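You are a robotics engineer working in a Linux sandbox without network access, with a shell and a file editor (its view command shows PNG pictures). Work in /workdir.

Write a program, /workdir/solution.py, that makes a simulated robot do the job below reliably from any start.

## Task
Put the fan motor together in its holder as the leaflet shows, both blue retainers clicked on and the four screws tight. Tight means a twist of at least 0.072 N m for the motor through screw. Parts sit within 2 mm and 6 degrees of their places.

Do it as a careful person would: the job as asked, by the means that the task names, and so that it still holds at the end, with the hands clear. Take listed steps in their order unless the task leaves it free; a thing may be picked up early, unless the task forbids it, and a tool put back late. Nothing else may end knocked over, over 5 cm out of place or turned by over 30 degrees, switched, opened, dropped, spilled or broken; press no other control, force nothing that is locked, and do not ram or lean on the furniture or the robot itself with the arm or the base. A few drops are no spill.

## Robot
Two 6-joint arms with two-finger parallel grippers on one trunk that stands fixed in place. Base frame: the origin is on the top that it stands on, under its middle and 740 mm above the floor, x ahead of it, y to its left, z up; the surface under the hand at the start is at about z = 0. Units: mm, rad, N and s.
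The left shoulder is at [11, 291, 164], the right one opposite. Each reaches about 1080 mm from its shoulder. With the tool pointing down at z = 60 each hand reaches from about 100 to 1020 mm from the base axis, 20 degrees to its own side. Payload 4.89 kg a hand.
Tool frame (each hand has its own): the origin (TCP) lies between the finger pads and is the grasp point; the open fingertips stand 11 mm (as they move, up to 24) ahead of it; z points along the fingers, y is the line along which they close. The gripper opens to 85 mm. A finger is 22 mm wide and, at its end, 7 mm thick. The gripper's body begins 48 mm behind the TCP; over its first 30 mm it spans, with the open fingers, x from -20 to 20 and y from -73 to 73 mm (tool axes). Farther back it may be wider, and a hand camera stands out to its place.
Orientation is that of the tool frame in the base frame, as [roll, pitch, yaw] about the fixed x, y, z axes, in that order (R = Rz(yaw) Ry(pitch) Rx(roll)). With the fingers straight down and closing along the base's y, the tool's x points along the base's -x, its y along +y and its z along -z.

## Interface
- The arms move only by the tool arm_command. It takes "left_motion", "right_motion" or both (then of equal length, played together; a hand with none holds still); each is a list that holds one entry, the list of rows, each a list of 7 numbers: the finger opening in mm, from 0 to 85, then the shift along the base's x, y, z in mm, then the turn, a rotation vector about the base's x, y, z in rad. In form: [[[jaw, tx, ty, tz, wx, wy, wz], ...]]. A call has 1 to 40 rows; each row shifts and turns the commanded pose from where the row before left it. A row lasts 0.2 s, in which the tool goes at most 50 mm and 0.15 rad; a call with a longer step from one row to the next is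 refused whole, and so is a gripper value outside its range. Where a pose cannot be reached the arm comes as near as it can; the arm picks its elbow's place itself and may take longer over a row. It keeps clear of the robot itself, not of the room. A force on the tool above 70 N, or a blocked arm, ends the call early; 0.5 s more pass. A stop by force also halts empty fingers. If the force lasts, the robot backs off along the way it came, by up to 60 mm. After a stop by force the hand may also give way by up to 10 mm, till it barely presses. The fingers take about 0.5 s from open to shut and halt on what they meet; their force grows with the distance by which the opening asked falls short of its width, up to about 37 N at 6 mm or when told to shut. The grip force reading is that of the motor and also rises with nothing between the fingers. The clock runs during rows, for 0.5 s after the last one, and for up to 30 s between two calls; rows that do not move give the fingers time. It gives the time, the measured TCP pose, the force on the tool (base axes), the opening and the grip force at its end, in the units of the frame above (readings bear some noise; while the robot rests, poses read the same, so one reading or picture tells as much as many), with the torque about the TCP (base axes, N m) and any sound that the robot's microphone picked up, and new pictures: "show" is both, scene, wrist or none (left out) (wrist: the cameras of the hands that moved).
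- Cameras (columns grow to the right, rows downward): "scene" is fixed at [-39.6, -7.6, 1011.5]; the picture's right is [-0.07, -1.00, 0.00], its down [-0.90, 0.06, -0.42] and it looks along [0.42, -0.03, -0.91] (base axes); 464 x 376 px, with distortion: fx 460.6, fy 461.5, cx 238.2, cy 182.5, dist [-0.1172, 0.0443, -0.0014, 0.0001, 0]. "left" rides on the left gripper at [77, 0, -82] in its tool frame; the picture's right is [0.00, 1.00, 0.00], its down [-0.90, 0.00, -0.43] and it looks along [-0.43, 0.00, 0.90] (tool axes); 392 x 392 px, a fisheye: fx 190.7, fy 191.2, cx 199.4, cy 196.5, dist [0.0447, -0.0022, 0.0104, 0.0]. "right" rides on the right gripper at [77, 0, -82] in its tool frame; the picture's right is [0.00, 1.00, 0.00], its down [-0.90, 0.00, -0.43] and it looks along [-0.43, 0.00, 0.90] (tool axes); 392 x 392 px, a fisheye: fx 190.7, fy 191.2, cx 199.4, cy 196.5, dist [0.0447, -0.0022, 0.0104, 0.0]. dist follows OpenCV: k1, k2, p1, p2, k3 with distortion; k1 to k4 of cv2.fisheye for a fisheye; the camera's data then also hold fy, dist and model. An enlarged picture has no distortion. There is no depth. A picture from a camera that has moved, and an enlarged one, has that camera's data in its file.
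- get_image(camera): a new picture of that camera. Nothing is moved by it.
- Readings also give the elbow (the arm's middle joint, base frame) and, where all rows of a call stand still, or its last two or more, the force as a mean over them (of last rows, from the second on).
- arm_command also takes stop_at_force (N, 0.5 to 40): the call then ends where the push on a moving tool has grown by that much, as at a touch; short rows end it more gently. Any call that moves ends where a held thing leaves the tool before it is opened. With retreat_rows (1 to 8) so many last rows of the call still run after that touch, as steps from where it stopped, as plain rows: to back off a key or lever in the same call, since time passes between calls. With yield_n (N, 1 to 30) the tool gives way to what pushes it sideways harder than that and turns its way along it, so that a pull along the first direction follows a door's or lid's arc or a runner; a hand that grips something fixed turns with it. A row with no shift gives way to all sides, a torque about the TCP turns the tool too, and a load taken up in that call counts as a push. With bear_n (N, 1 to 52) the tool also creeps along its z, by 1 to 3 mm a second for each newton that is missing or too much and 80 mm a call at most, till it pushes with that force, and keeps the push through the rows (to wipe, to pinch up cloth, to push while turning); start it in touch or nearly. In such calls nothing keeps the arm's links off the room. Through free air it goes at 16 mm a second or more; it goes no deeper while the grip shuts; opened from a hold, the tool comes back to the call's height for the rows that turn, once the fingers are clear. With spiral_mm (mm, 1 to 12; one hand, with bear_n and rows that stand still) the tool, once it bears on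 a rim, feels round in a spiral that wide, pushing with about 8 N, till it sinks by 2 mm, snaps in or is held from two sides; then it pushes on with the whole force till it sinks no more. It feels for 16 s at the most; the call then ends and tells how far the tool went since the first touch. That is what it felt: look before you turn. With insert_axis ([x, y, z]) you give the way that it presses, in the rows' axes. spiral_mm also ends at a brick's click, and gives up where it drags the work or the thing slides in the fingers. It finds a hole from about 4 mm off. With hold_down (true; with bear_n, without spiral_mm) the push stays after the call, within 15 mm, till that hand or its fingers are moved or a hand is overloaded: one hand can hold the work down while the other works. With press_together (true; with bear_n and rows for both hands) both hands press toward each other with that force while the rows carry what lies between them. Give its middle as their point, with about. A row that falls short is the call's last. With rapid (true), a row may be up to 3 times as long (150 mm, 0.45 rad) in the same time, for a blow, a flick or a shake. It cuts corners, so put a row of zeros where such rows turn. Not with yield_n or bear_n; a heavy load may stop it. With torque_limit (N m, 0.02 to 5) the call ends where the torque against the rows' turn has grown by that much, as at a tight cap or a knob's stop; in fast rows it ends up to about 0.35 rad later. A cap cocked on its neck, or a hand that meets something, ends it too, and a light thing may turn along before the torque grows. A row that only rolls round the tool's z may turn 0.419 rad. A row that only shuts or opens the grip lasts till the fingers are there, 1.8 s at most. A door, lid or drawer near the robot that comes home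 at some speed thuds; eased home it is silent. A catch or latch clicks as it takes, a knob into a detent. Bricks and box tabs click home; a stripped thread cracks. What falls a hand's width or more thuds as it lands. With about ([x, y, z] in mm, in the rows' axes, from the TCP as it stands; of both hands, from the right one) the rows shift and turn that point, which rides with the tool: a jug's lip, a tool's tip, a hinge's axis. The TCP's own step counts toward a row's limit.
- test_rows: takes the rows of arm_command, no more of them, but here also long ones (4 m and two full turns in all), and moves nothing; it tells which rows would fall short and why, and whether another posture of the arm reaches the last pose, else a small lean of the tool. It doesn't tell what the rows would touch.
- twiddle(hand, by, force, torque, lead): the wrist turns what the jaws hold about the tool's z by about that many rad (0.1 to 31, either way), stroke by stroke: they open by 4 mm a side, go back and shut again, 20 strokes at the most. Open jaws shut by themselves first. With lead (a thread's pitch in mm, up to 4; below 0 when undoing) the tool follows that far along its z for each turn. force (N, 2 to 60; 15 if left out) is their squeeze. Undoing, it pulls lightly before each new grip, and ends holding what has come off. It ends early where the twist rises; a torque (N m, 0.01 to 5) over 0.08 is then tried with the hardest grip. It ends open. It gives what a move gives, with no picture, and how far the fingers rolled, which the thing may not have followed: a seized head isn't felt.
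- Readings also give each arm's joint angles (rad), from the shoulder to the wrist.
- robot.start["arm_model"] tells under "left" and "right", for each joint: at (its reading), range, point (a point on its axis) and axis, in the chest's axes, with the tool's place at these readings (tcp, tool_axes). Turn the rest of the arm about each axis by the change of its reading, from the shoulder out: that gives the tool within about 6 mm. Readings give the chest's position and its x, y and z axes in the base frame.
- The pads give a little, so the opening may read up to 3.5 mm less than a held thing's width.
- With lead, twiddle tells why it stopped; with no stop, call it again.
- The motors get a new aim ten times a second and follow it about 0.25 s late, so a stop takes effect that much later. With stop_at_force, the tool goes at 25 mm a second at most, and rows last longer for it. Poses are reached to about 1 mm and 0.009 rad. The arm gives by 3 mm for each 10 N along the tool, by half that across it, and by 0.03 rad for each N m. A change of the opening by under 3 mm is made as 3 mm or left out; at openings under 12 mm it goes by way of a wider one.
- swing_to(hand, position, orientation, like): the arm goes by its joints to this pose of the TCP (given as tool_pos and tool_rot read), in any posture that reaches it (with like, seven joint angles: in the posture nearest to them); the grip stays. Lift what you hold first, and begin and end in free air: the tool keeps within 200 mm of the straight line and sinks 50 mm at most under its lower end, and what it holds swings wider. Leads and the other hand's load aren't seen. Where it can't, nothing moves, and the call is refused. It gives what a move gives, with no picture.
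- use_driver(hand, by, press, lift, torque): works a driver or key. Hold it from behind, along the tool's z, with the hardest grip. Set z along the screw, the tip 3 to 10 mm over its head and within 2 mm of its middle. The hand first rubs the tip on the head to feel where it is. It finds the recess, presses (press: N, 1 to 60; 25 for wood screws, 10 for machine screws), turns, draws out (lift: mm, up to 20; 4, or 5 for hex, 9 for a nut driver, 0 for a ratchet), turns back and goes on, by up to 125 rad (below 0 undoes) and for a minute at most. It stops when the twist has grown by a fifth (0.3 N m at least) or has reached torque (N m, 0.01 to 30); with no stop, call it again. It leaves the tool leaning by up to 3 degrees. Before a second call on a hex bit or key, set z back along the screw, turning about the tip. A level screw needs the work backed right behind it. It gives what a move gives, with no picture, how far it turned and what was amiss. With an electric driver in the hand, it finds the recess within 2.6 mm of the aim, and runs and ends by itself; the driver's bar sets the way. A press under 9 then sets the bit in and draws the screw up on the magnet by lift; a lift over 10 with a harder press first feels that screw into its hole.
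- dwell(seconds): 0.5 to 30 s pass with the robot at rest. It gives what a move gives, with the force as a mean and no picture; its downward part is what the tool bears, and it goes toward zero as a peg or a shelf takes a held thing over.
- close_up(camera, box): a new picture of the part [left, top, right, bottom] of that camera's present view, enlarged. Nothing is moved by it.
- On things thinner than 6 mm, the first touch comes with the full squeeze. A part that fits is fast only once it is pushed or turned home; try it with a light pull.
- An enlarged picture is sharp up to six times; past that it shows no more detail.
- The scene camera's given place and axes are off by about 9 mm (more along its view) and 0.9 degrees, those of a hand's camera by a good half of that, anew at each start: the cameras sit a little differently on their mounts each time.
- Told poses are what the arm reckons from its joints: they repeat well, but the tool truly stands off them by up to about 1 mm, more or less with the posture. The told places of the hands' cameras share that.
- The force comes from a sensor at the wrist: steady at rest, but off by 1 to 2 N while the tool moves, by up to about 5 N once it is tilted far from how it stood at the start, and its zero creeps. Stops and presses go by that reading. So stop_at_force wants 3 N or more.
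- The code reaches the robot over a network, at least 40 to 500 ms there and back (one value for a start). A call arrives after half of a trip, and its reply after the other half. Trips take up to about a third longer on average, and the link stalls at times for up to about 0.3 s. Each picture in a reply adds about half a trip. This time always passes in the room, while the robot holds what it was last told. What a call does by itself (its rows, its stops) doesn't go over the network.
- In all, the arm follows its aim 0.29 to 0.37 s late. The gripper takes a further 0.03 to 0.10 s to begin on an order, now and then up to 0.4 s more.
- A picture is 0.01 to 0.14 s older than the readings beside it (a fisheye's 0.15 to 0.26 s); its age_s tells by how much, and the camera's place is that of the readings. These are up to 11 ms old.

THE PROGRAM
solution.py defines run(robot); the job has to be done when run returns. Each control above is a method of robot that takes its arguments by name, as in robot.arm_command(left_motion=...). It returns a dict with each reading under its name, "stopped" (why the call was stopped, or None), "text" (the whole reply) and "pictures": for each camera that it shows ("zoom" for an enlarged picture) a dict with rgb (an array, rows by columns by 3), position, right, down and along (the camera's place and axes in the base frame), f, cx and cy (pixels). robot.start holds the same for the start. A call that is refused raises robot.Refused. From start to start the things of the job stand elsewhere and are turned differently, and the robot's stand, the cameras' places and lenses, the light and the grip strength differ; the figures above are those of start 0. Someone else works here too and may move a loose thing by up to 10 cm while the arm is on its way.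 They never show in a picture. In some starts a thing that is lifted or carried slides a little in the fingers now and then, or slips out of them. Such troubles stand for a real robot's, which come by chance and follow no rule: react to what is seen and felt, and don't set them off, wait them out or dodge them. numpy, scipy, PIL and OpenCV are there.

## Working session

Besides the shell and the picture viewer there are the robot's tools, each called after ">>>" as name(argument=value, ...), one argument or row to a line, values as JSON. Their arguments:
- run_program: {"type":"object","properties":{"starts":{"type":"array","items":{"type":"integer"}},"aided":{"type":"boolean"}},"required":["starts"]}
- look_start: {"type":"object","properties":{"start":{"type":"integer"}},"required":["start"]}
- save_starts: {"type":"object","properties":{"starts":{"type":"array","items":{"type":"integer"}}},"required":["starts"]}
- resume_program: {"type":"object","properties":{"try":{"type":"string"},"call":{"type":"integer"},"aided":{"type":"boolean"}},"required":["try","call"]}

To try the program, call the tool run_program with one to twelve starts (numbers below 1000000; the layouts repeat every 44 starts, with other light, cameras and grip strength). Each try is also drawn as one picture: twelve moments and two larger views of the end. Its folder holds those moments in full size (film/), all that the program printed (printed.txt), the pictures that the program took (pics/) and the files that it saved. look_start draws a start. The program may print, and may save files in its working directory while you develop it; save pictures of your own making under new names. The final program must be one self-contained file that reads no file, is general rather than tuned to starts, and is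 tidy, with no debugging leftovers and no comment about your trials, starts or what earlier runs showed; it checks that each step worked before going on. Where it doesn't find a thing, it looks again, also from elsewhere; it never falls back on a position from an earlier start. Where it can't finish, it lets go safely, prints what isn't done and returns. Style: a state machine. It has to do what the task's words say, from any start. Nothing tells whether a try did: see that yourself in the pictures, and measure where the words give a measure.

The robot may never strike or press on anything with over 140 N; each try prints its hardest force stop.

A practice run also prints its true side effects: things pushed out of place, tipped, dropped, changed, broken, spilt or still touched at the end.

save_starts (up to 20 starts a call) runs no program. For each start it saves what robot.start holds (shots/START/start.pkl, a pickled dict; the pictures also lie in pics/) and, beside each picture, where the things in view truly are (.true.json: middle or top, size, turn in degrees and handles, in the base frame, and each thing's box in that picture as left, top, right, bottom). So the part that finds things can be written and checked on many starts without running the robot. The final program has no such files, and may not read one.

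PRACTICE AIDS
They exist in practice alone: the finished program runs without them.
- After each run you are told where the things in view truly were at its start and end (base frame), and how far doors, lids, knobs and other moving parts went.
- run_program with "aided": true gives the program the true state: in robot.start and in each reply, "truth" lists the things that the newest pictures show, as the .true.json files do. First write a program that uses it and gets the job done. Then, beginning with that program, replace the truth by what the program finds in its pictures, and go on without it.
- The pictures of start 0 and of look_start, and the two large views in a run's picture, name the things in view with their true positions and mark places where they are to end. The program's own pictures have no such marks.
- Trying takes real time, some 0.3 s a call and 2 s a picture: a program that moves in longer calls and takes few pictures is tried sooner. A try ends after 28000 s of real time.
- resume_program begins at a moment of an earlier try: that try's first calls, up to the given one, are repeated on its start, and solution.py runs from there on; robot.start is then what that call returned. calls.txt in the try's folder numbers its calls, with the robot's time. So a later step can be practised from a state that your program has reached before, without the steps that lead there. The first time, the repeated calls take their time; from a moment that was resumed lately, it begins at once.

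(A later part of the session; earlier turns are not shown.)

View /workdir/t.png

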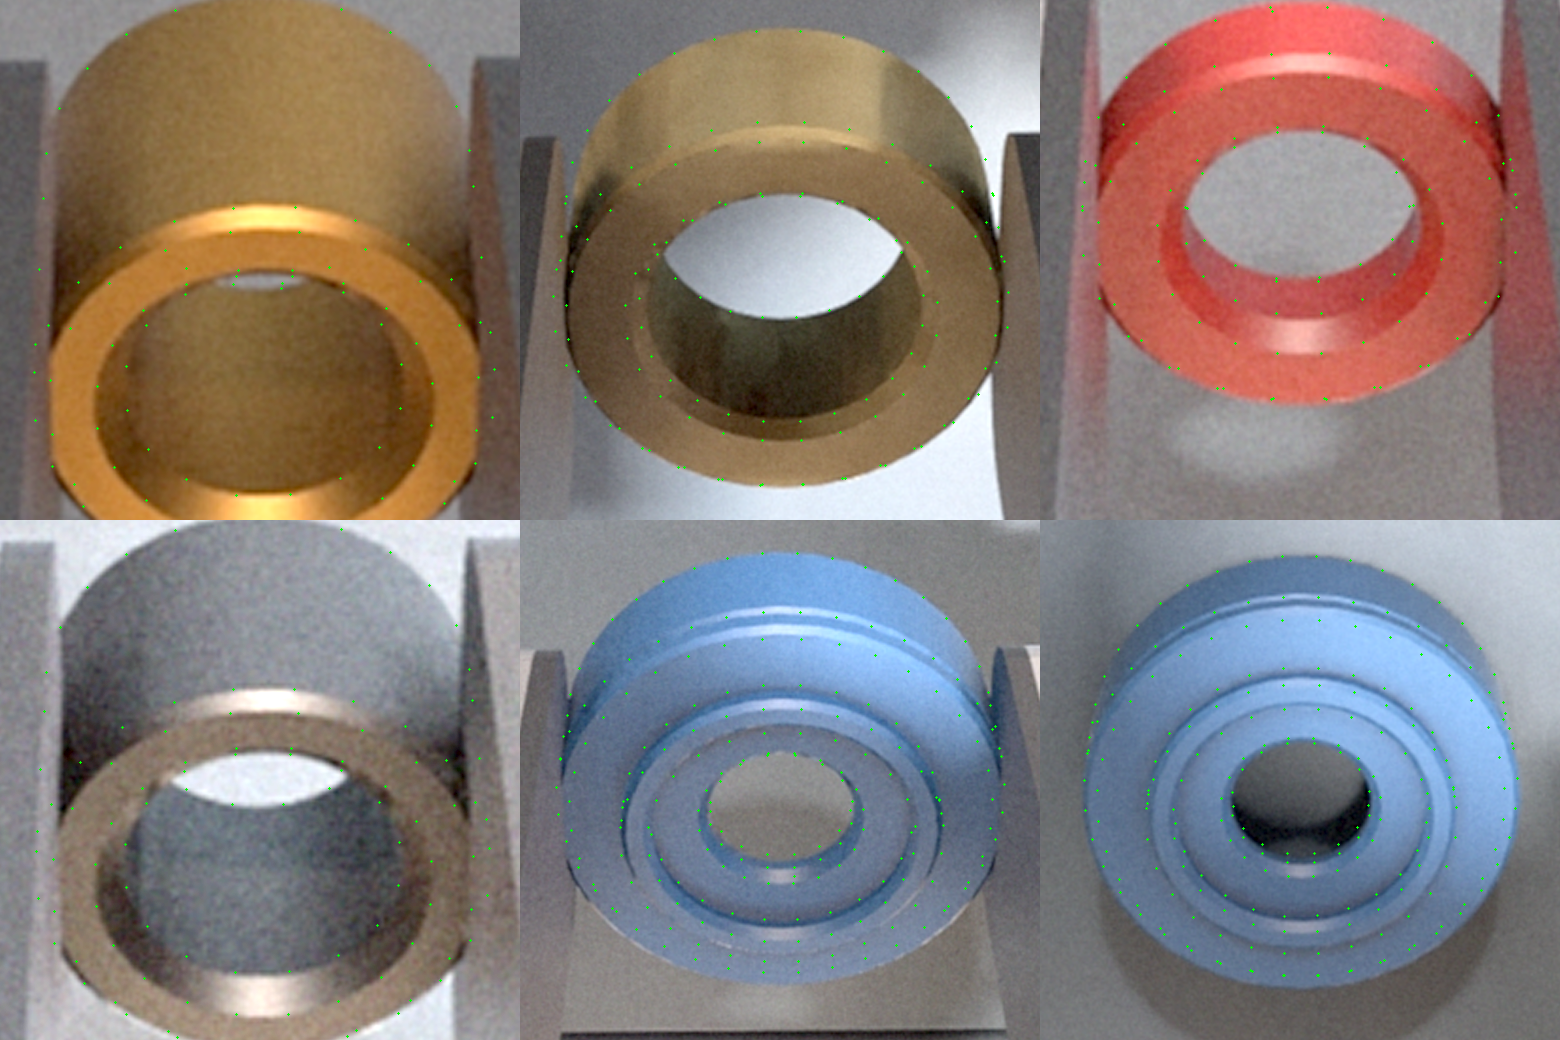

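```bash
cd /workdir && ls -la . src dev runs | head -150 && cat src/a_geometry.py
```

```text
.:
total 2168
drwxr-xr-x  8 agent agent    4096 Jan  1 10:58 .
drwxr-xr-x 22 root  root     4096 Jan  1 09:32 ..
drwxr-xr-x  2 agent agent    4096 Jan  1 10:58 dev
drwxr-xr-x  2 agent agent    4096 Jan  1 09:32 pics
drwxr-xr-x 29 agent agent    4096 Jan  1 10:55 runs
drwxr-xr-x 28 agent agent    4096 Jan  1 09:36 shots
-rw-r--r--  1 agent agent   12529 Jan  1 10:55 solution.py
drwxr-xr-x  2 agent agent    4096 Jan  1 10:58 src
drwxr-xr-x  3 agent agent    4096 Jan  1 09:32 start0
-rw-r--r--  1 agent agent 1955724 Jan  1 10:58 t.png
-rw-r--r--  1 agent agent  206772 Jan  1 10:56 t2.png
-rw-r--r--  1 agent agent     521 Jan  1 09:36 tile.py

dev:
total 196
drwxr-xr-x 2 agent agent  4096 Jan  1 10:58 .
drwxr-xr-x 8 agent agent  4096 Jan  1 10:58 ..
-rw-r--r-- 1 agent agent  2668 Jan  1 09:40 base0.py
-rw-r--r-- 1 agent agent   318 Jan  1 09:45 cal0.pkl
-rw-r--r-- 1 agent agent  9963 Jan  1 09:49 core.py
-rw-r--r-- 1 agent agent  1953 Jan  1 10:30 devtools.py
-rw-r--r-- 1 agent agent  1069 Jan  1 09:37 e1.py
-rw-r--r-- 1 agent agent  2411 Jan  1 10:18 e10.py
-rw-r--r-- 1 agent agent  1854 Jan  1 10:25 e11.py
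-rw-r--r-- 1 agent agent  1313 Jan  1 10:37 e12.py
-rw-r--r-- 1 agent agent  1182 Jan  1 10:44 e13.py
-rw-r--r-- 1 agent agent   613 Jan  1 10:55 e14.py
-rw-r--r-- 1 agent agent  1895 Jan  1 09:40 e2.py
-rw-r--r-- 1 agent agent  1858 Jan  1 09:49 e3.py
-rw-r--r-- 1 agent agent  1994 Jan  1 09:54 e4.py
-rw-r--r-- 1 agent agent   982 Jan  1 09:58 e4lib.py
-rw-r--r-- 1 agent agent   953 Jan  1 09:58 e5.py
-rw-r--r-- 1 agent agent  1453 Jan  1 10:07 e6.py
-rw-r--r-- 1 agent agent   865 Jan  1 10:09 e7.py
-rw-r--r-- 1 agent agent   923 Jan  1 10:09 e8.py
-rw-r--r-- 1 agent agent  1052 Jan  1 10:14 e9.py
-rw-r--r-- 1 agent agent  1744 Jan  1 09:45 m1.py
-rw-r--r-- 1 agent agent  1927 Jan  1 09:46 m2.py
-rw-r--r-- 1 agent agent   845 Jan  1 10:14 m3.py
-rw-r--r-- 1 agent agent  1546 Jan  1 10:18 m4.py
-rw-r--r-- 1 agent agent   747 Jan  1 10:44 m5.py
-rw-r--r-- 1 agent agent  1095 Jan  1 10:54 m6.py
-rw-r--r-- 1 agent agent   563 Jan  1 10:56 m7.py
-rw-r--r-- 1 agent agent   538 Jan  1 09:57 off.py
-rw-r--r-- 1 agent agent  1306 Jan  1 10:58 prof.py
-rw-r--r-- 1 agent agent   572 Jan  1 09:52 rawproj.py
-rw-r--r-- 1 agent agent 52239 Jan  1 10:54 truth20.pkl
-rw-r--r-- 1 agent agent  4285 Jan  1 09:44 vis0.py

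runs:
total 116
drwxr-xr-x 29 agent agent 4096 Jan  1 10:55 .
drwxr-xr-x  8 agent agent 4096 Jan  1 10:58 ..
drwxr-xr-x  4 agent agent 4096 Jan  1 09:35 002_start0
drwxr-xr-x  4 agent agent 4096 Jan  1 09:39 004_start0
drwxr-xr-x  4 agent agent 4096 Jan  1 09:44 005_start0
drwxr-xr-x  4 agent agent 4096 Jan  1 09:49 006_start0
drwxr-xr-x  4 agent agent 4096 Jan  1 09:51 007_start0
drwxr-xr-x  4 agent agent 4096 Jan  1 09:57 008_start0
drwxr-xr-x  4 agent agent 4096 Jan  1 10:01 009_start0
drwxr-xr-x  4 agent agent 4096 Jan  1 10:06 010_start0
drwxr-xr-x  4 agent agent 4096 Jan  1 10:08 011_start0
drwxr-xr-x  4 agent agent 4096 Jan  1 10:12 012_start0
drwxr-xr-x  4 agent agent 4096 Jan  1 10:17 013_start0
drwxr-xr-x  4 agent agent 4096 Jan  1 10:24 014_start0
drwxr-xr-x  4 agent agent 4096 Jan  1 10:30 015_start0
drwxr-xr-x  4 agent agent 4096 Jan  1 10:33 016_start0
drwxr-xr-x  4 agent agent 4096 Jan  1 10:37 017_start0
drwxr-xr-x  4 agent agent 4096 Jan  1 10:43 018_start0
drwxr-xr-x  4 agent agent 4096 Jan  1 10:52 019_start0
drwxr-xr-x  4 agent agent 4096 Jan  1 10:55 020_start0
drwxr-xr-x  4 agent agent 4096 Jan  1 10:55 020_start1
drwxr-xr-x  4 agent agent 4096 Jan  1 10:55 020_start2
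drwxr-xr-x  4 agent agent 4096 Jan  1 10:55 020_start3
drwxr-xr-x  4 agent agent 4096 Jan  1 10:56 020_start4
drwxr-xr-x  4 agent agent 4096 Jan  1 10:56 020_start5
drwxr-xr-x  4 agent agent 4096 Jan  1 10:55 020_start6
drwxr-xr-x  4 agent agent 4096 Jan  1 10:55 020_start7
drwxr-xr-x  4 agent agent 4096 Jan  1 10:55 020_start8
drwxr-xr-x  4 agent agent 4096 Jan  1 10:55 020_start9

src:
total 16
drwxr-xr-x 2 agent agent 4096 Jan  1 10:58 .
drwxr-xr-x 8 agent agent 4096 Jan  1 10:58 ..
-rw-r--r-- 1 agent agent 4755 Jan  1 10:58 a_geometry.py
import itertools

import cv2
import numpy as np
from numpy.lib.stride_tricks import sliding_window_view
from scipy.optimize import least_squares
from scipy.spatial.transform import Rotation

PI = np.pi
UP = np.array([0.0, 0.0, 1.0])


class Trouble(Exception):
    """A step did not go as planned; the state machine decides what follows."""


# ---------------------------------------------------------------- geometry
# A pose is a 4 x 4 matrix; lengths are in mm, angles in rad.

def norm(v):
    return float(np.linalg.norm(v))


def unit(v):
    return v / (np.linalg.norm(v, axis=-1, keepdims=True) + 1e-12)


def wrap(angle, period=2 * PI):
    return (angle + period / 2) % period - period / 2


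def at(xy, z):
    return np.array([xy[0], xy[1], z], float)


def turn(vector):
    return cv2.Rodrigues(np.array(vector, float))[0]


def posed(position, yaw=0.0, tilt=0.0):
    """The pose at position whose z is tilted towards the azimuth yaw."""
    pose = np.eye(4)
    pose[:3, :3], pose[:3, 3] = turn([0, 0, yaw]) @ turn([0, tilt, 0]), position
    return pose


def tool_pose(position, yaw, lean=0.0):
    """Fingers down, turned by yaw, then leant about their closing line (> 0: camera low)."""
    return posed(position, yaw, PI - lean)


def yaw_and_lean(tool):
    yaw = np.arctan2(-tool[0, 1], tool[1, 1])
    return yaw, np.arctan2(tool[0, 2] * np.cos(yaw) + tool[1, 2] * np.sin(yaw), -tool[2, 2])


def shifted(pose, shift):
    pose = pose.copy()
    pose[:3, 3] += shift
    return pose


def apply(pose, points):
    return np.asarray(points, float) @ pose[:3, :3].T + pose[:3, 3]


def inverse(pose):
    return np.linalg.inv(pose)


def yaw_of(pose):
    return np.arctan2(pose[1, 0], pose[0, 0])


def tilt_of(pose):
    return np.arccos(np.clip(pose[2, 2], -1, 1))


def grid(*ranges):
    return np.array(list(itertools.product(*ranges)), float)


# An outline is an array of edge points, one row each: x, y, z and the edge's direction.

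def circle(radius, z, centre=(0.0, 0.0), n=None):
    n = n or 4 * int(2.5 + radius / 2)
    a = 2 * PI * (np.arange(n) + 0.5) / n
    return np.stack([centre[0] + radius * np.cos(a), centre[1] + radius * np.sin(a),
                     np.full(n, z), -np.sin(a), np.cos(a), np.zeros(n)], 1)


def line(a, b, n=None):
    a, b = np.array(a, float), np.array(b, float)
    n = n or int(2 + norm(b - a) / 6)
    t = (np.arange(n)[:, None] + 0.5) / n
    return np.hstack([a + (b - a) * t, np.tile(unit(b - a), (n, 1))])


def rectangle(half_x, half_y, z, centre=(0.0, 0.0)):
    corners = [(centre[0] + i * half_x, centre[1] + k * half_y, z)
               for i, k in ((1, 1), (-1, 1), (-1, -1), (1, -1), (1, 1))]
    return np.vstack([line(a, b) for a, b in zip(corners, corners[1:])])


def placed(outline, pose):
    return np.hstack([apply(pose, outline[:, :3]), outline[:, 3:] @ pose[:3, :3].T])


def fourfold(*pieces):
    return np.vstack([placed(np.vstack(pieces), posed(0.0, k * PI / 2)) for k in range(4)])


class Shape:
    """What a camera sees of a thing: fixed edges, and those of a solid of revolution about z
    whose profile is a list of (radius, height) corners."""

    def __init__(self, *edges, profile=()):
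        self.profile = np.array(profile, float).reshape(-1, 2)
        self.edges = np.vstack([*edges, *(circle(r, z) for r, z in profile if r > 0)])
        self.section = np.zeros((1700, 330), np.uint8)
        if profile:
            cv2.fillPoly(self.section, [np.int32(self.profile * 10 + 10.5)], 1)
            self.section = cv2.erode(self.section, np.ones((3, 3)))

    def outline(self, pose, eye):
        """The edges that show from eye, with the thing at pose."""
        eye = apply(inverse(pose), eye)
        pieces = [self.edges]
        for (r, low), (r2, high) in zip(self.profile, self.profile[1:]):
            if r == r2 and high > low + 2 and norm(eye[:2]) > r + 5:
                for a in np.arctan2(eye[1], eye[0]) + np.arccos(r / norm(eye[:2])) * np.array([1, -1]):
                    pieces.append(line(*((r * np.cos(a), r * np.sin(a), z) for z in (low, high))))
        points = np.vstack(pieces)
        sight = points[:, None, :3] + unit(eye - points[:, None, :3]) * np.geomspace(0.4, 70, 24)[:, None]
        row = np.clip(sight[..., 2] * 10 + 10.5, 0, 1699).astype(int)
        column = np.clip(np.hypot(sight[..., 0], sight[..., 1]) * 10 + 10.5, 0, 329).astype(int)
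        return placed(points[~self.section[row, column].any(1)], pose)


def ring(inner, outer, height, inner_bevel, outer_bevel):
    i, o = inner_bevel, outer_bevel
    return Shape(profile=[(inner, i), (inner + i, 0), (outer - o, 0), (outer, o), (outer, height - o),
                          (outer - o, height), (inner + i, height), (inner, height - i)])
```

```bash
cd /workdir && cat dev/core.py && cat dev/devtools.py && cat dev/off.py && nproc && free -g
```

```text
import numpy as np
import cv2
from scipy.optimize import least_squares
from scipy.spatial.transform import Rotation

PI = np.pi
UP = np.array([0.0, 0.0, 1.0])


class Trouble(Exception):
    """A step did not go as planned; the state machine decides what follows."""


# ---------------------------------------------------------------- geometry

def turn(vector):
    return Rotation.from_rotvec(vector).as_matrix()


def about_z(angle):
    return turn([0.0, 0.0, angle])


def tool_axes(yaw, lean=0.0):
    """Fingers down, turned by yaw, then leant about their closing line (> 0: camera low)."""
    return about_z(yaw) @ turn([0.0, -lean, 0.0]) @ np.diag([-1.0, 1.0, -1.0])


def wrap(angle, period=2 * PI):
    return (angle + period / 2) % period - period / 2


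def at(xy, z):
    return np.array([xy[0], xy[1], z], float)


def norm(v):
    return float(np.linalg.norm(v))


# An outline is an array of edge points, one row each: x, y, z and the edge's direction.

def circle(radius, z, n=48, centre=(0.0, 0.0)):
    a = 2 * PI * (np.arange(n) + 0.5) / n
    return np.stack([centre[0] + radius * np.cos(a), centre[1] + radius * np.sin(a),
                     np.full(n, z), -np.sin(a), np.cos(a), np.zeros(n)], 1)


def line(a, b, n=20):
    a, b = np.array(a, float), np.array(b, float)
    t = (np.arange(n)[:, None] + 0.5) / n
    return np.hstack([a + (b - a) * t, np.tile((b - a) / norm(b - a), (n, 1))])


def placed(outline, position, axes):
    return np.hstack([outline[:, :3] @ axes.T + position, outline[:, 3:] @ axes.T])


def fourfold(*pieces):
    one = np.vstack(pieces)
    return np.vstack([placed(one, 0.0, about_z(k * PI / 2)) for k in range(4)])


# ---------------------------------------------------------------- pictures

class Picture:
    """An enlarged (pinhole) picture with its camera's pose, corrected for the mount's error."""

    def __init__(self, data, mount):
        self.rgb = np.asarray(data["rgb"])
        self.smooth = cv2.GaussianBlur(self.rgb.astype(np.float32), (0, 0), 0.7)
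        self.f, self.centre = data["f"], np.array([data["cx"], data["cy"]])
        u, _, vt = np.linalg.svd(np.array([data["right"], data["down"], data["along"]], float))
        self.told_axes, self.told_eye = u @ vt, np.array(data["position"], float)
        self.correct(mount)

    def correct(self, mount):
        """mount: shift (mm) and turn (mrad) of the true camera in the told camera's axes."""
        self.axes = turn(np.asarray(mount[3:6]) / 1000) @ self.told_axes
        self.eye = self.told_eye + self.told_axes.T @ mount[:3]

    def project(self, points):
        v = (np.asarray(points, float) - self.eye) @ self.axes.T
        return self.centre + self.f * v[..., :2] / np.maximum(v[..., 2:], 1.0)

    def ray(self, pixels):
        flat = (np.asarray(pixels, float) - self.centre) / self.f
        return np.concatenate([flat, np.ones_like(flat[..., :1])], -1) @ self.axes

    def on_level(self, pixels, z):
        ray = self.ray(pixels)
        return self.eye + ray * (z - self.eye[2]) / ray[..., 2:]

    def inside(self, pixels, margin=2):
        height, width = self.rgb.shape[:2]
        u, v = pixels[..., 0], pixels[..., 1]
        return (u > margin) & (u < width - 1 - margin) & (v > margin) & (v < height - 1 - margin)

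    def sample(self, pixels):
        q = np.asarray(pixels, np.float32)
        return cv2.remap(self.smooth, q[..., 0], q[..., 1], cv2.INTER_LINEAR,
                         borderMode=cv2.BORDER_REPLICATE)

    def edges(self, outline, reach):
        """For each outline point the edge found across it: its pixel, normal and weight."""
        uv = self.project(outline[:, :3])
        along = self.project(outline[:, :3] + 0.1 * outline[:, 3:]) - uv
        along /= np.linalg.norm(along, axis=1, keepdims=True) + 1e-9
        normal = np.stack([-along[:, 1], along[:, 0]], 1)
        steps = np.arange(-reach - 1, reach + 1.01, 0.5)
        across = uv[:, None] + normal[:, None] * steps[None, :, None]
        profile = sum(self.sample(across + along[:, None] * side) for side in (-1.5, 0, 1.5)) / 3
        slope = np.linalg.norm(profile[:, 2:] - profile[:, :-2], axis=2)
        peak = (slope[:, 1:-1] >= slope[:, 2:]) & (slope[:, 1:-1] > slope[:, :-2])
        score = slope[:, 1:-1] * peak * np.exp(-0.5 * (steps[2:-2] / (0.7 * reach)) ** 2)
        i, k = np.arange(len(uv)), score.argmax(1) + 1
        a, b, c = slope[i, k - 1], slope[i, k], slope[i, k + 1]
        shift = steps[k + 1] + 0.5 * np.clip(0.5 * (a - c) / np.minimum(a - 2 * b + c, -1e-6), -1, 1)
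        contrast = b / (profile[i, k + 1].mean(1) + 20)
        found = (score.max(1) > 0) & (contrast > 0.04) & self.inside(uv)
        return uv + normal * shift[:, None], normal, found * np.minimum(contrast / 0.15, 1)


def fit(pictures, outlines_of, guess, reaches, prior=None):
    """Moves the parameters till the outlines lie on the pictures' edges.

    Returns the parameters and the share of outline points that then lie on an edge."""
    x = np.array(guess, float)

    def misses(x, seen):
        return [((pic.project(outline[:, :3]) - pixel) * normal).sum(1)
                for pic, outline, (pixel, normal, _) in zip(pictures, outlines_of(x), seen)]

    for reach in reaches:
        seen = [pic.edges(outline, reach) for pic, outline in zip(pictures, outlines_of(x))]
        weight = np.concatenate([s[2] for s in seen])

        def residuals(x):
            r = np.concatenate(misses(x, seen)) * weight
            soft = max(0.4, reach / 6)
            r = soft * np.sign(r) * np.sqrt(np.log1p((r / soft) ** 2))
            return np.concatenate([r, prior(x)]) if prior else r

        x = least_squares(residuals, x, x_scale="jac", max_nfev=12).x
    return x, float(np.mean((np.abs(np.concatenate(misses(x, seen))) < 0.8) & (weight > 0)))


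# ---------------------------------------------------------------- hands

def fingertip(opening):
    """How far the fingertips stand ahead of the TCP."""
    return np.sqrt(57.5 ** 2 - (opening / 2 - 5.5) ** 2) - 33.0


class Hand:
    def __init__(self, robot, side):
        self.robot, self.side, self.reply = robot, side, robot.start
        self.lens = robot.start["pictures"][side]
        self.mount = np.zeros(6)
        told = np.array([self.lens["right"], self.lens["down"], self.lens["along"]], float)
        self.camera_axes = told @ self.axes
        self.camera_place = self.axes.T @ (np.array(self.lens["position"]) - self.position)
        self.jaw = 85.0
        self.yaw = self.lean = 0.0
        self.aim, self.aim_axes = self.position, self.axes

    def reading(self, name):
        return np.array(self.reply[f"{self.side}_{name}"], float)

    position = property(lambda self: self.reading("tool_pos"))
    axes = property(lambda self: Rotation.from_euler("xyz", self.reading("tool_rot")).as_matrix())
    force = property(lambda self: self.reading("ft_force"))
    opening = property(lambda self: float(self.reading("gripper_width")))

    def rows_to(self, position, yaw, lean, step):
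        shift = np.asarray(position, float) - self.aim
        swing = abs(yaw - self.yaw) + abs(lean - self.lean)
        n = int(max(1, np.ceil(norm(shift) / step), np.ceil(swing / 0.13)))
        rows, before = [], self.aim_axes
        for t in np.arange(1, n + 1) / n:
            axes = tool_axes(self.yaw + t * (yaw - self.yaw), self.lean + t * (lean - self.lean))
            spin = Rotation.from_matrix(axes @ before.T).as_rotvec()
            rows.append([float(v) for v in (self.jaw, *(shift / n), *spin)])
            before = axes
        return rows

    def still(self, n):
        return [[float(self.jaw)] + [0.0] * 6] * n

    def play(self, rows, **options):
        for first in range(0, len(rows), 40):
            motion = {f"{self.side}_motion": [rows[first:first + 40]]}
            self.reply = self.robot.arm_command(**motion, **options)
            if self.reply["stopped"]:
                break
        return self.reply["stopped"]

    def resync(self):
        """After a stop the aim is where the tool stands."""
        self.aim, self.aim_axes = self.position, self.axes
        self.yaw += wrap(np.arctan2(-self.aim_axes[0, 1], self.aim_axes[1, 1]) - self.yaw)
        ahead = about_z(self.yaw).T @ self.aim_axes[:, 2]
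        self.lean = np.arctan2(ahead[0], -ahead[2])

    def move(self, position, yaw=None, lean=None, step=40.0, rest=0, **options):
        """A straight move. Returns why it was stopped, or None."""
        yaw = self.yaw if yaw is None else yaw
        lean = self.lean if lean is None else lean
        stopped = self.play(self.rows_to(position, yaw, lean, step) + self.still(rest), **options)
        self.aim, self.aim_axes = np.array(position, float), tool_axes(yaw, lean)
        self.yaw, self.lean = yaw, lean
        if stopped or norm(self.position - self.aim) > 6:
            self.resync()
        return stopped

    def grip(self, opening):
        self.jaw = float(opening)
        self.play(self.still(2))

    def look(self, point, radius):
        """An enlarged picture of what lies within radius of point."""
        lens, axes = self.lens, self.axes
        v = self.camera_axes @ (axes.T @ (np.asarray(point) - self.position) - self.camera_place)
        v = v - self.mount[:3]
        off_axis = max(np.hypot(v[0], v[1]), 1e-6)
        angle = np.arctan2(off_axis, v[2])
        angle *= 1 + sum(k * angle ** (2 * i + 2) for i, k in enumerate(lens["dist"]))
        middle = np.array([lens["cx"], lens["cy"]]) + lens["f"] * angle * v[:2] / off_axis
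        size = lens["rgb"].shape[1::-1]
        half = np.clip(lens["f"] * np.arctan(radius / norm(v)), size[0] / 12, size[0] / 2.6)
        middle = np.clip(middle, half, np.array(size) - half)
        box = [int(round(k)) for k in (*(middle - half), *(middle + half))]
        reply = self.robot.close_up(camera=self.side, box=box)
        return Picture(reply["pictures"]["zoom"], self.mount)

import pickle, sys, time
from PIL import Image
np.set_printoptions(precision=2,suppress=True,linewidth=200)
_LOG=open('log.txt','w')
def log(*a): print(*a,file=_LOG,flush=True)
def keep(pic,name,hand=None):
    d=dict(rgb=pic.rgb,f=pic.f,cx=pic.centre[0],cy=pic.centre[1],right=pic.told_axes[0],down=pic.told_axes[1],along=pic.told_axes[2],position=pic.told_eye)
    pickle.dump(dict(pic=d,p=hand and hand.position,R=None if hand is None else hand.axes,w=hand and hand.opening,mount=None if hand is None else hand.mount),open(name+'.pkl','wb'))
    Image.fromarray(pic.rgb).save(name+'.png')
def st(h,t=''):
    r=h.reply
    extra=[l for l in r['text'].split('\n') if not any(k in l for k in ('tool_','_force','torque:','gripper_w','joint','elbow','chest','clock','mean force'))]
    extra=[e for e in extra if not e.startswith(('stop','hardest'))]
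    why=(r['stopped'] or '').replace('the force on the tool changed by as much as was asked','TOUCH').split('; the commanded')[0].split('): ',1)[-1]
    log(t,h.side[0],'t',r['clock'],'p',h.position,'aim',h.aim,'F',h.force,'w',h.opening,'gf',r[h.side+'_grip_force'],why,*extra)
def hands0(robot):
    S=dict(robot.start)
    if 'left' not in S.get('pictures',{}) or 'right' not in S['pictures']:
        S['pictures']={c:robot.get_image(camera=c)['pictures'][c] for c in ('left','right','scene')}
        robot.start=S
    L,R=Hand(robot,'left'),Hand(robot,'right')
    L.mount=np.array([-3.67,1.84,-3.73,-2.94,-5.32,-3.99]);R.mount=np.array([-1.81,-3.05,9.96,-3.1,-7.51,-7.4])
    L.H=np.array([320.38,-26.34]);R.H=np.array([320.26,-25.18])
    for h in (L,R):
        h.resync();h.jaw=min(85,h.opening) if S[h.side+'_grip_force']<5 else 0
    return L,R
def truth(h,name):
    return [(t['centre'],t.get('yaw'),t.get('tilt'),t.get('foot_top_z'),*[(k,v) for k,v in t.items() if k not in ('name','centre','yaw','tilt','foot_top_z','size','box')]) for t in h.reply.get('truth',[]) if name in t['name']]
from core import *
import pickle,glob
np.set_printoptions(precision=2,suppress=True,linewidth=200)
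def load(d,name,mount=None):
    q=pickle.load(open(f'{d}/{name}.pkl','rb'));p=Picture(q['pic'],q['mount'] if mount is None else mount);p.q=q;return p
def draw(v,E=None,k=2):
    im=cv2.resize(v.rgb,None,fx=k,fy=k,interpolation=cv2.INTER_CUBIC)
    if E is not None:
        for u in v.project(E[:,:3]):
            cv2.circle(im,(int(round((u[0]+.5)*k-.5)),int(round((u[1]+.5)*k-.5))),1,(0,255,0),-1)
    return im
from vis0 import sheet
2
               total        used        free      shared  buff/cache   available
Mem:               3           0           3           0           0           3
Swap:              0           0           0
```

```bash
cd /workdir && cat dev/e3.py dev/e4lib.py dev/e7.py dev/m4.py dev/m2.py dev/e14.py dev/m7.py && grep -n "def sheet" -A12 dev/vis0.py
```

```text
def run(robot):
    L,R=hands0(robot)
    L.move([420,400,330])
    R.move([400,-200,330]);R.move([320,-26,200])
    for w in (0,20,40,62,85):
        R.grip(w)
        xy=R.H+[20,0] if w<50 else np.array([230,-150])
        z0=30 if w<50 else 0
        R.move(at(xy,80));R.move(at(xy,z0+fingertip(w)+4))
        R.move(at(xy,z0+fingertip(w)-5),step=0.7,stop_at_force=4);st(R,'touch %d %.1f'%(w,z0+fingertip(w)))
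        R.reply=robot.dwell(seconds=0.5);st(R,'dwell')
        for k in range(3):
            R.move(R.aim+[0,0,0.7],rest=1);st(R,'up')
        R.move(at(xy,80))
    R.move([250,-235,150],rest=1);keep(R.look([410,-235,30],80),'scr0',R);keep(R.look([310,-310,5],60),'stick0',R);keep(R.look([419,-385,110],130),'drv0',R)
    R.move([250,-235,270]);R.move([400,-235,270],yaw=-1.2);R.move([410,-235,130],rest=1);keep(R.look([410,-235,30],80),'scr1',R);keep(R.look([419,-385,110],130),'drv1',R);keep(R.look([310,-310,5],60),'stick1',R)
    R.move([410,-235,280],yaw=0.5,rest=1);keep(R.look([419,-385,130],130),'drv2',R);keep(R.look([600,0,100],300),'leaf0',R)
    R.move([419,-385,280],yaw=-1.0,rest=1);keep(R.look([419,-385,226],40),'drv3',R)
    R.move([419,-385,280],yaw=1.0,rest=1);keep(R.look([419,-385,226],40),'drv4',R)
    R.move([300,-100,300],yaw=0,rest=1);keep(R.look([600,0,100],300),'leaf1',R);keep(R.look([377,213,70],100),'rot0',R)
    R.move([300,-200,250],yaw=0)
    L.move([300,200,300]);L.move([270,213,170],rest=1);keep(L.look([377,213,70],100),'rot1',L)
    L.move([270,100,200],yaw=0.8,rest=1);keep(L.look([377,213,70],100),'rot2',L)
    L.move([270,100,300],yaw=-1.57,lean=0.8);L.move([300,30,260],lean=1.1,rest=1);st(L)
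    for w in (85,40,10):
        R.grip(w);R.move(R.aim,yaw=1.57,rest=1);keep(L.look(R.position+[0,0,40],90),'grip%d'%w,R)
    R.move(R.aim,yaw=0,rest=1);keep(L.look(R.position+[0,0,120],200),'gripside',R)
def pick(h,xy,yaw,width,tip,name,open_=10,shut=0):
    h.jaw=min(85,width+open_)
    z=tip+fingertip(width)
    h.move(at(h.aim,max(h.aim[2],170)));h.move(at(xy,170),yaw=yaw);h.move(at(xy,z+15));h.move(at(xy,z),step=5,stop_at_force=8);st(h,name+' down')
    h.grip(shut);st(h,name+' shut')
    h.move(at(xy,z+30),step=15,rest=1);st(h,name+' up');keep(h.look(h.position-[0,0,fingertip(width)-3],width*0.6+(25 if 'shield' in name else 5)),name+'_held',h)
    h.move(at(xy,170))
    return z
def put(h,xy,yaw,z,name,width,lead=12,force=8):
    h.move(at(xy,max(170,z+lead)),yaw=yaw);h.move(at(xy,z+lead),rest=1);st(h,name+' over');keep(h.look(h.position-[0,0,fingertip(width)],width*0.6+(25 if 'shield' in name else 10)),name+'_over',h)
    h.move(at(xy,z-4),step=1.5,stop_at_force=force);st(h,name+' in %.1f'%z)
def letgo(h,width,name,top,r):
    h.grip(min(85,width+6));h.move(h.aim+[0,0,35],step=15,rest=1);keep(h.look(at(h.H,top),r),name+'_set',h);log(truth(h,name.split('_')[0]))
def near(h,name,xy,z=5,r=120):
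    h.look(at(xy,z),r)
    t=sorted(truth(h,name),key=lambda t:np.hypot(t[0][0]-xy[0],t[0][1]-xy[1]));log(name,t)
    return np.array(t[0][0][:2])
def find(h,xy,z,E,name):
    pic=h.look(at(xy,z),24)
    x,q=fit([pic],lambda x:[placed(E,at(x,0),np.eye(3))],xy,[20,12,8,5,3,2]);log(name,'found',x,q);keep(pic,name+'_table',h);return x
WASH=np.vstack([circle(8,3.5),circle(4.25,3.2)])
def pickwasher(R,xy,yaw=0):
    R.jaw=22;R.move(at(R.aim,max(R.aim[2],200)));R.move(at(xy,200),yaw=yaw);R.move(at(xy,50),rest=1);xy=find(R,xy,4,WASH,'w')
    R.move(at(xy,28));R.move(at(xy,21),step=0.7,stop_at_force=3);st(R,'touch')
    R.move(at(xy,R.aim[2]+0.5),rest=1);st(R,'raised')
    R.grip(13);st(R,'shut');z=R.aim[2]
    R.move(R.aim+[0,0,20],rest=1);st(R,'up');keep(R.look(R.position-[0,0,22],15),'w_held',R)
    R.move(at(xy,200));return z
from off import *
def axes_along(d):
    d=d/norm(d);a=np.cross([0,1,0.01],d);a/=norm(a);return np.stack([a,np.cross(d,a),d],1)
def flanks(eye,a,b,r,n=12):
    d=(b-a)/norm(b-a);v=eye-a;v=v-d*(v@d);D=norm(v);v/=D;s=np.cross(d,v);c=r/D
    return np.vstack([line(a+o,b+o,n) for o in (r*(c*v+k*np.sqrt(1-c*c)*s) for k in (1,-1))])
def arc(eye,c,d,r,a0,a1,n=16):
    v=eye-c;v=v-d*(v@d);v/=norm(v);s=np.cross(d,v);a=np.linspace(a0,a1,n)[:,None]
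    return np.hstack([c+r*(np.cos(a)*v+np.sin(a)*s),-np.sin(a)*v+np.cos(a)*s])
def rotor(eye,x,g):
    foot=x[:3];d=np.array([x[3],x[4],1.]);d/=norm(d);P=lambda s:foot+d*s
    return np.vstack([flanks(eye,P(76),P(104),4),flanks(eye,P(15),P(34),4,6),flanks(eye,P(54),P(69),17,10),
      arc(eye,P(g[0]),d,17,-1.2,1.2),arc(eye,P(g[1]),d,g[2],-2.4,2.4,30),arc(eye,P(g[3]),d,3.6,-1,1,6),arc(eye,P(g[4]),d,4,-.6,.6,6),arc(eye,P(72),d,4,-1,1,6)])
D='../runs/013_start0'
ps=[load(D,n) for n in ('r_core','r_tip','r_top')]
P=ps[0].q['p'];print(P)
g=np.array([52.5,72,15.8,1,155])
x0=np.array([P[0]+.7,P[1]-1.1,P[2]-135.5,0,0,*g])
x,q=fit(ps,lambda x:[rotor(p.eye,x,x[5:]) for p in ps],x0,[12,8,5,3,2],prior=lambda x:(x[5:]-g)*0.5);print(x[:3],x[3:5]*1000,x[5:],q)
sheet([draw(p,rotor(p.eye,x,x[5:]),1.33) for p in ps],3)
g=x[5:]
for n in ('r_core','r_all','r_over2','r_over','r_shut'):
    p=load(D,n);P=p.q['p']
    x0=np.array([P[0]+.7,P[1]-1.1,P[2]-135.5,0,0]) if n!='r_shut' else np.array([369.7,211.9,0.4,.11,0])
    y,q=fit([p],lambda x:[rotor(p.eye,x,g)],x0,[8,5,3,2]);print(n,y[:3],y[:3]-P,y[3:]*1000,q)
from vis0 import *
d='../runs/005_start0'
cals=pickle.load(open('cal0.pkl','rb'))
def views(n,side='l',k=3): return [load(d,f'{n}_{side}{i}',cals[side][:6]) for i in range(k)]
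def resp(V,c,rs,zs):
    a=np.arange(90)*2*np.pi/90;out=np.zeros((len(zs),len(rs)))
    for v in V:
        gx=cv2.Sobel(v.img,cv2.CV_32F,1,0);gy=cv2.Sobel(v.img,cv2.CV_32F,0,1)
        for i,z in enumerate(zs):
            P=np.stack([c[0]+rs[:,None]*np.cos(a),c[1]+rs[:,None]*np.sin(a),np.full((len(rs),90),z)],-1)
            u=v.proj(P).astype(np.float32);t=np.roll(u,1,1)-np.roll(u,-1,1);t/=np.linalg.norm(t,axis=2,keepdims=True)
            g=cv2.remap(gx,u[...,0],u[...,1],1)*t[...,1:]-cv2.remap(gy,u[...,0],u[...,1],1)*t[...,:1]
            out[i]+=np.minimum(np.linalg.norm(g,axis=2),0.6).mean(1)/len(V)
    return out
ims=[]
for n,side,c,r,z in (('ret','r',[382,-115],5.3,10),('felt','r',[229,-64],11.5,10),('bush','r',[165,-142],6.5,12),('sleeve','r',[234,-220],6.3,10),('washer','r',[183,-193],7.5,4),('front','l',[437.69,92.04],None,35),('rear','l',[160.22,-7.05],None,14)):
    V=views(n,side)
    if r:
        best=max((resp(V,[c[0]+i,c[1]+j],np.arange(4,15,.25),np.arange(z-2,z+2,.5)).max(),i,j) for i in np.arange(-1.5,1.6,.5) for j in np.arange(-1.5,1.6,.5))
        c=[c[0]+best[1],c[1]+best[2]]
        best=max((resp(V,[c[0]+i,c[1]+j],np.arange(4,15,.15),np.arange(z-2,z+2,.25)).max(),i,j) for i in np.arange(-.3,.4,.15) for j in np.arange(-.3,.4,.15))
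        c=[c[0]+best[1],c[1]+best[2]]
    rs=np.arange(2,17,.05);zs=np.arange(z+2,z-13,-.05)
    o=resp(V,c,rs,zs)
    from scipy.ndimage import maximum_filter
    pk=np.argwhere((o==maximum_filter(o,13))&(o>0.45*o.max()))
    pk=sorted(pk,key=lambda k:-o[k[0],k[1]])[:9]
    print(n,np.round(c,2),' '.join('r%.2f z%.2f(%.2f)'%(rs[j],zs[i],o[i,j]) for i,j in pk))
    im=cv2.cvtColor((255*(o/o.max())**1.5).astype(np.uint8),cv2.COLOR_GRAY2RGB)
    ims.append(im)
sheet(ims,4)
def run(robot):
    L,R=Hand(robot,'left'),Hand(robot,'right')
    T={}
    def shoot(h,ys):
        for y in ys:
            for x in (150,325,500):
                keep(h.look([x,y,0],150),'v_%d_%d'%(x,y),h)
                for t in h.reply['truth']: T[(t['name'],tuple(t['centre']))]=t
    log(L.position,R.position)
    for h,y in ((L,290),(R,-290)):
        h.move(at(h.aim,350));h.move([400,y,350],rest=1);st(h)
    shoot(L,(190,380));shoot(R,(-380,-190))
    R.move([400,-20,350],rest=1);st(R);shoot(R,(0,))
    pickle.dump(list(T.values()),open('truth.pkl','wb'))
    keep(R.look([0,0,150],250),'pole',R)
from off import *
import sys
def mosaic(s,res=1.3):
    X,Y=np.meshgrid(np.arange(640,-20,-res),np.arange(520,-520,-res),indexing='ij');out=np.zeros(X.shape+(3,),np.uint8);best=np.full(X.shape,1e9)
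    for f in glob.glob(f'../runs/020_start{s}/v_*.pkl'):
        n=f.split('/')[-1][:-4];p=load(f'../runs/020_start{s}',n);cx,cy=map(int,n.split('_')[1:])
        uv=p.project(np.stack([X,Y,0*X],-1));d=np.where(p.inside(uv),np.hypot(X-cx,Y-cy),1e9);m=d<best
        out[m]=p.sample(uv)[m];best[m]=d[m]
    return out
sheet([mosaic(int(s)) for s in sys.argv[1:]],2)
30:def sheet(ims,cols,out='/workdir/t.png'):
31-    h=max(i.shape[0] for i in ims);w=max(i.shape[1] for i in ims);rows=(len(ims)+cols-1)//cols
32-    o=np.zeros((h*rows,w*cols,3),np.uint8)
33-    for k,i in enumerate(ims): o[k//cols*h:k//cols*h+i.shape[0],k%cols*w:k%cols*w+i.shape[1]]=i
34-    cv2.imwrite(out,o[...,::-1])
35-def grid(im,half,res,step=10):
36-    im=im.copy()
37-    for v in np.arange(-(half//step)*step,half,step):
38-        k=int(round((v+half)/res))
39-        im[k,::4]=(0,255,0) if v else (255,0,0);im[::4,k]=(0,255,0) if v else (255,0,0)
40-    return im
41-def circle(c,r,z,n=48,a0=0,a1=2*np.pi):
42-    a=a0+(a1-a0)*(np.arange(n)+.5)/n
```

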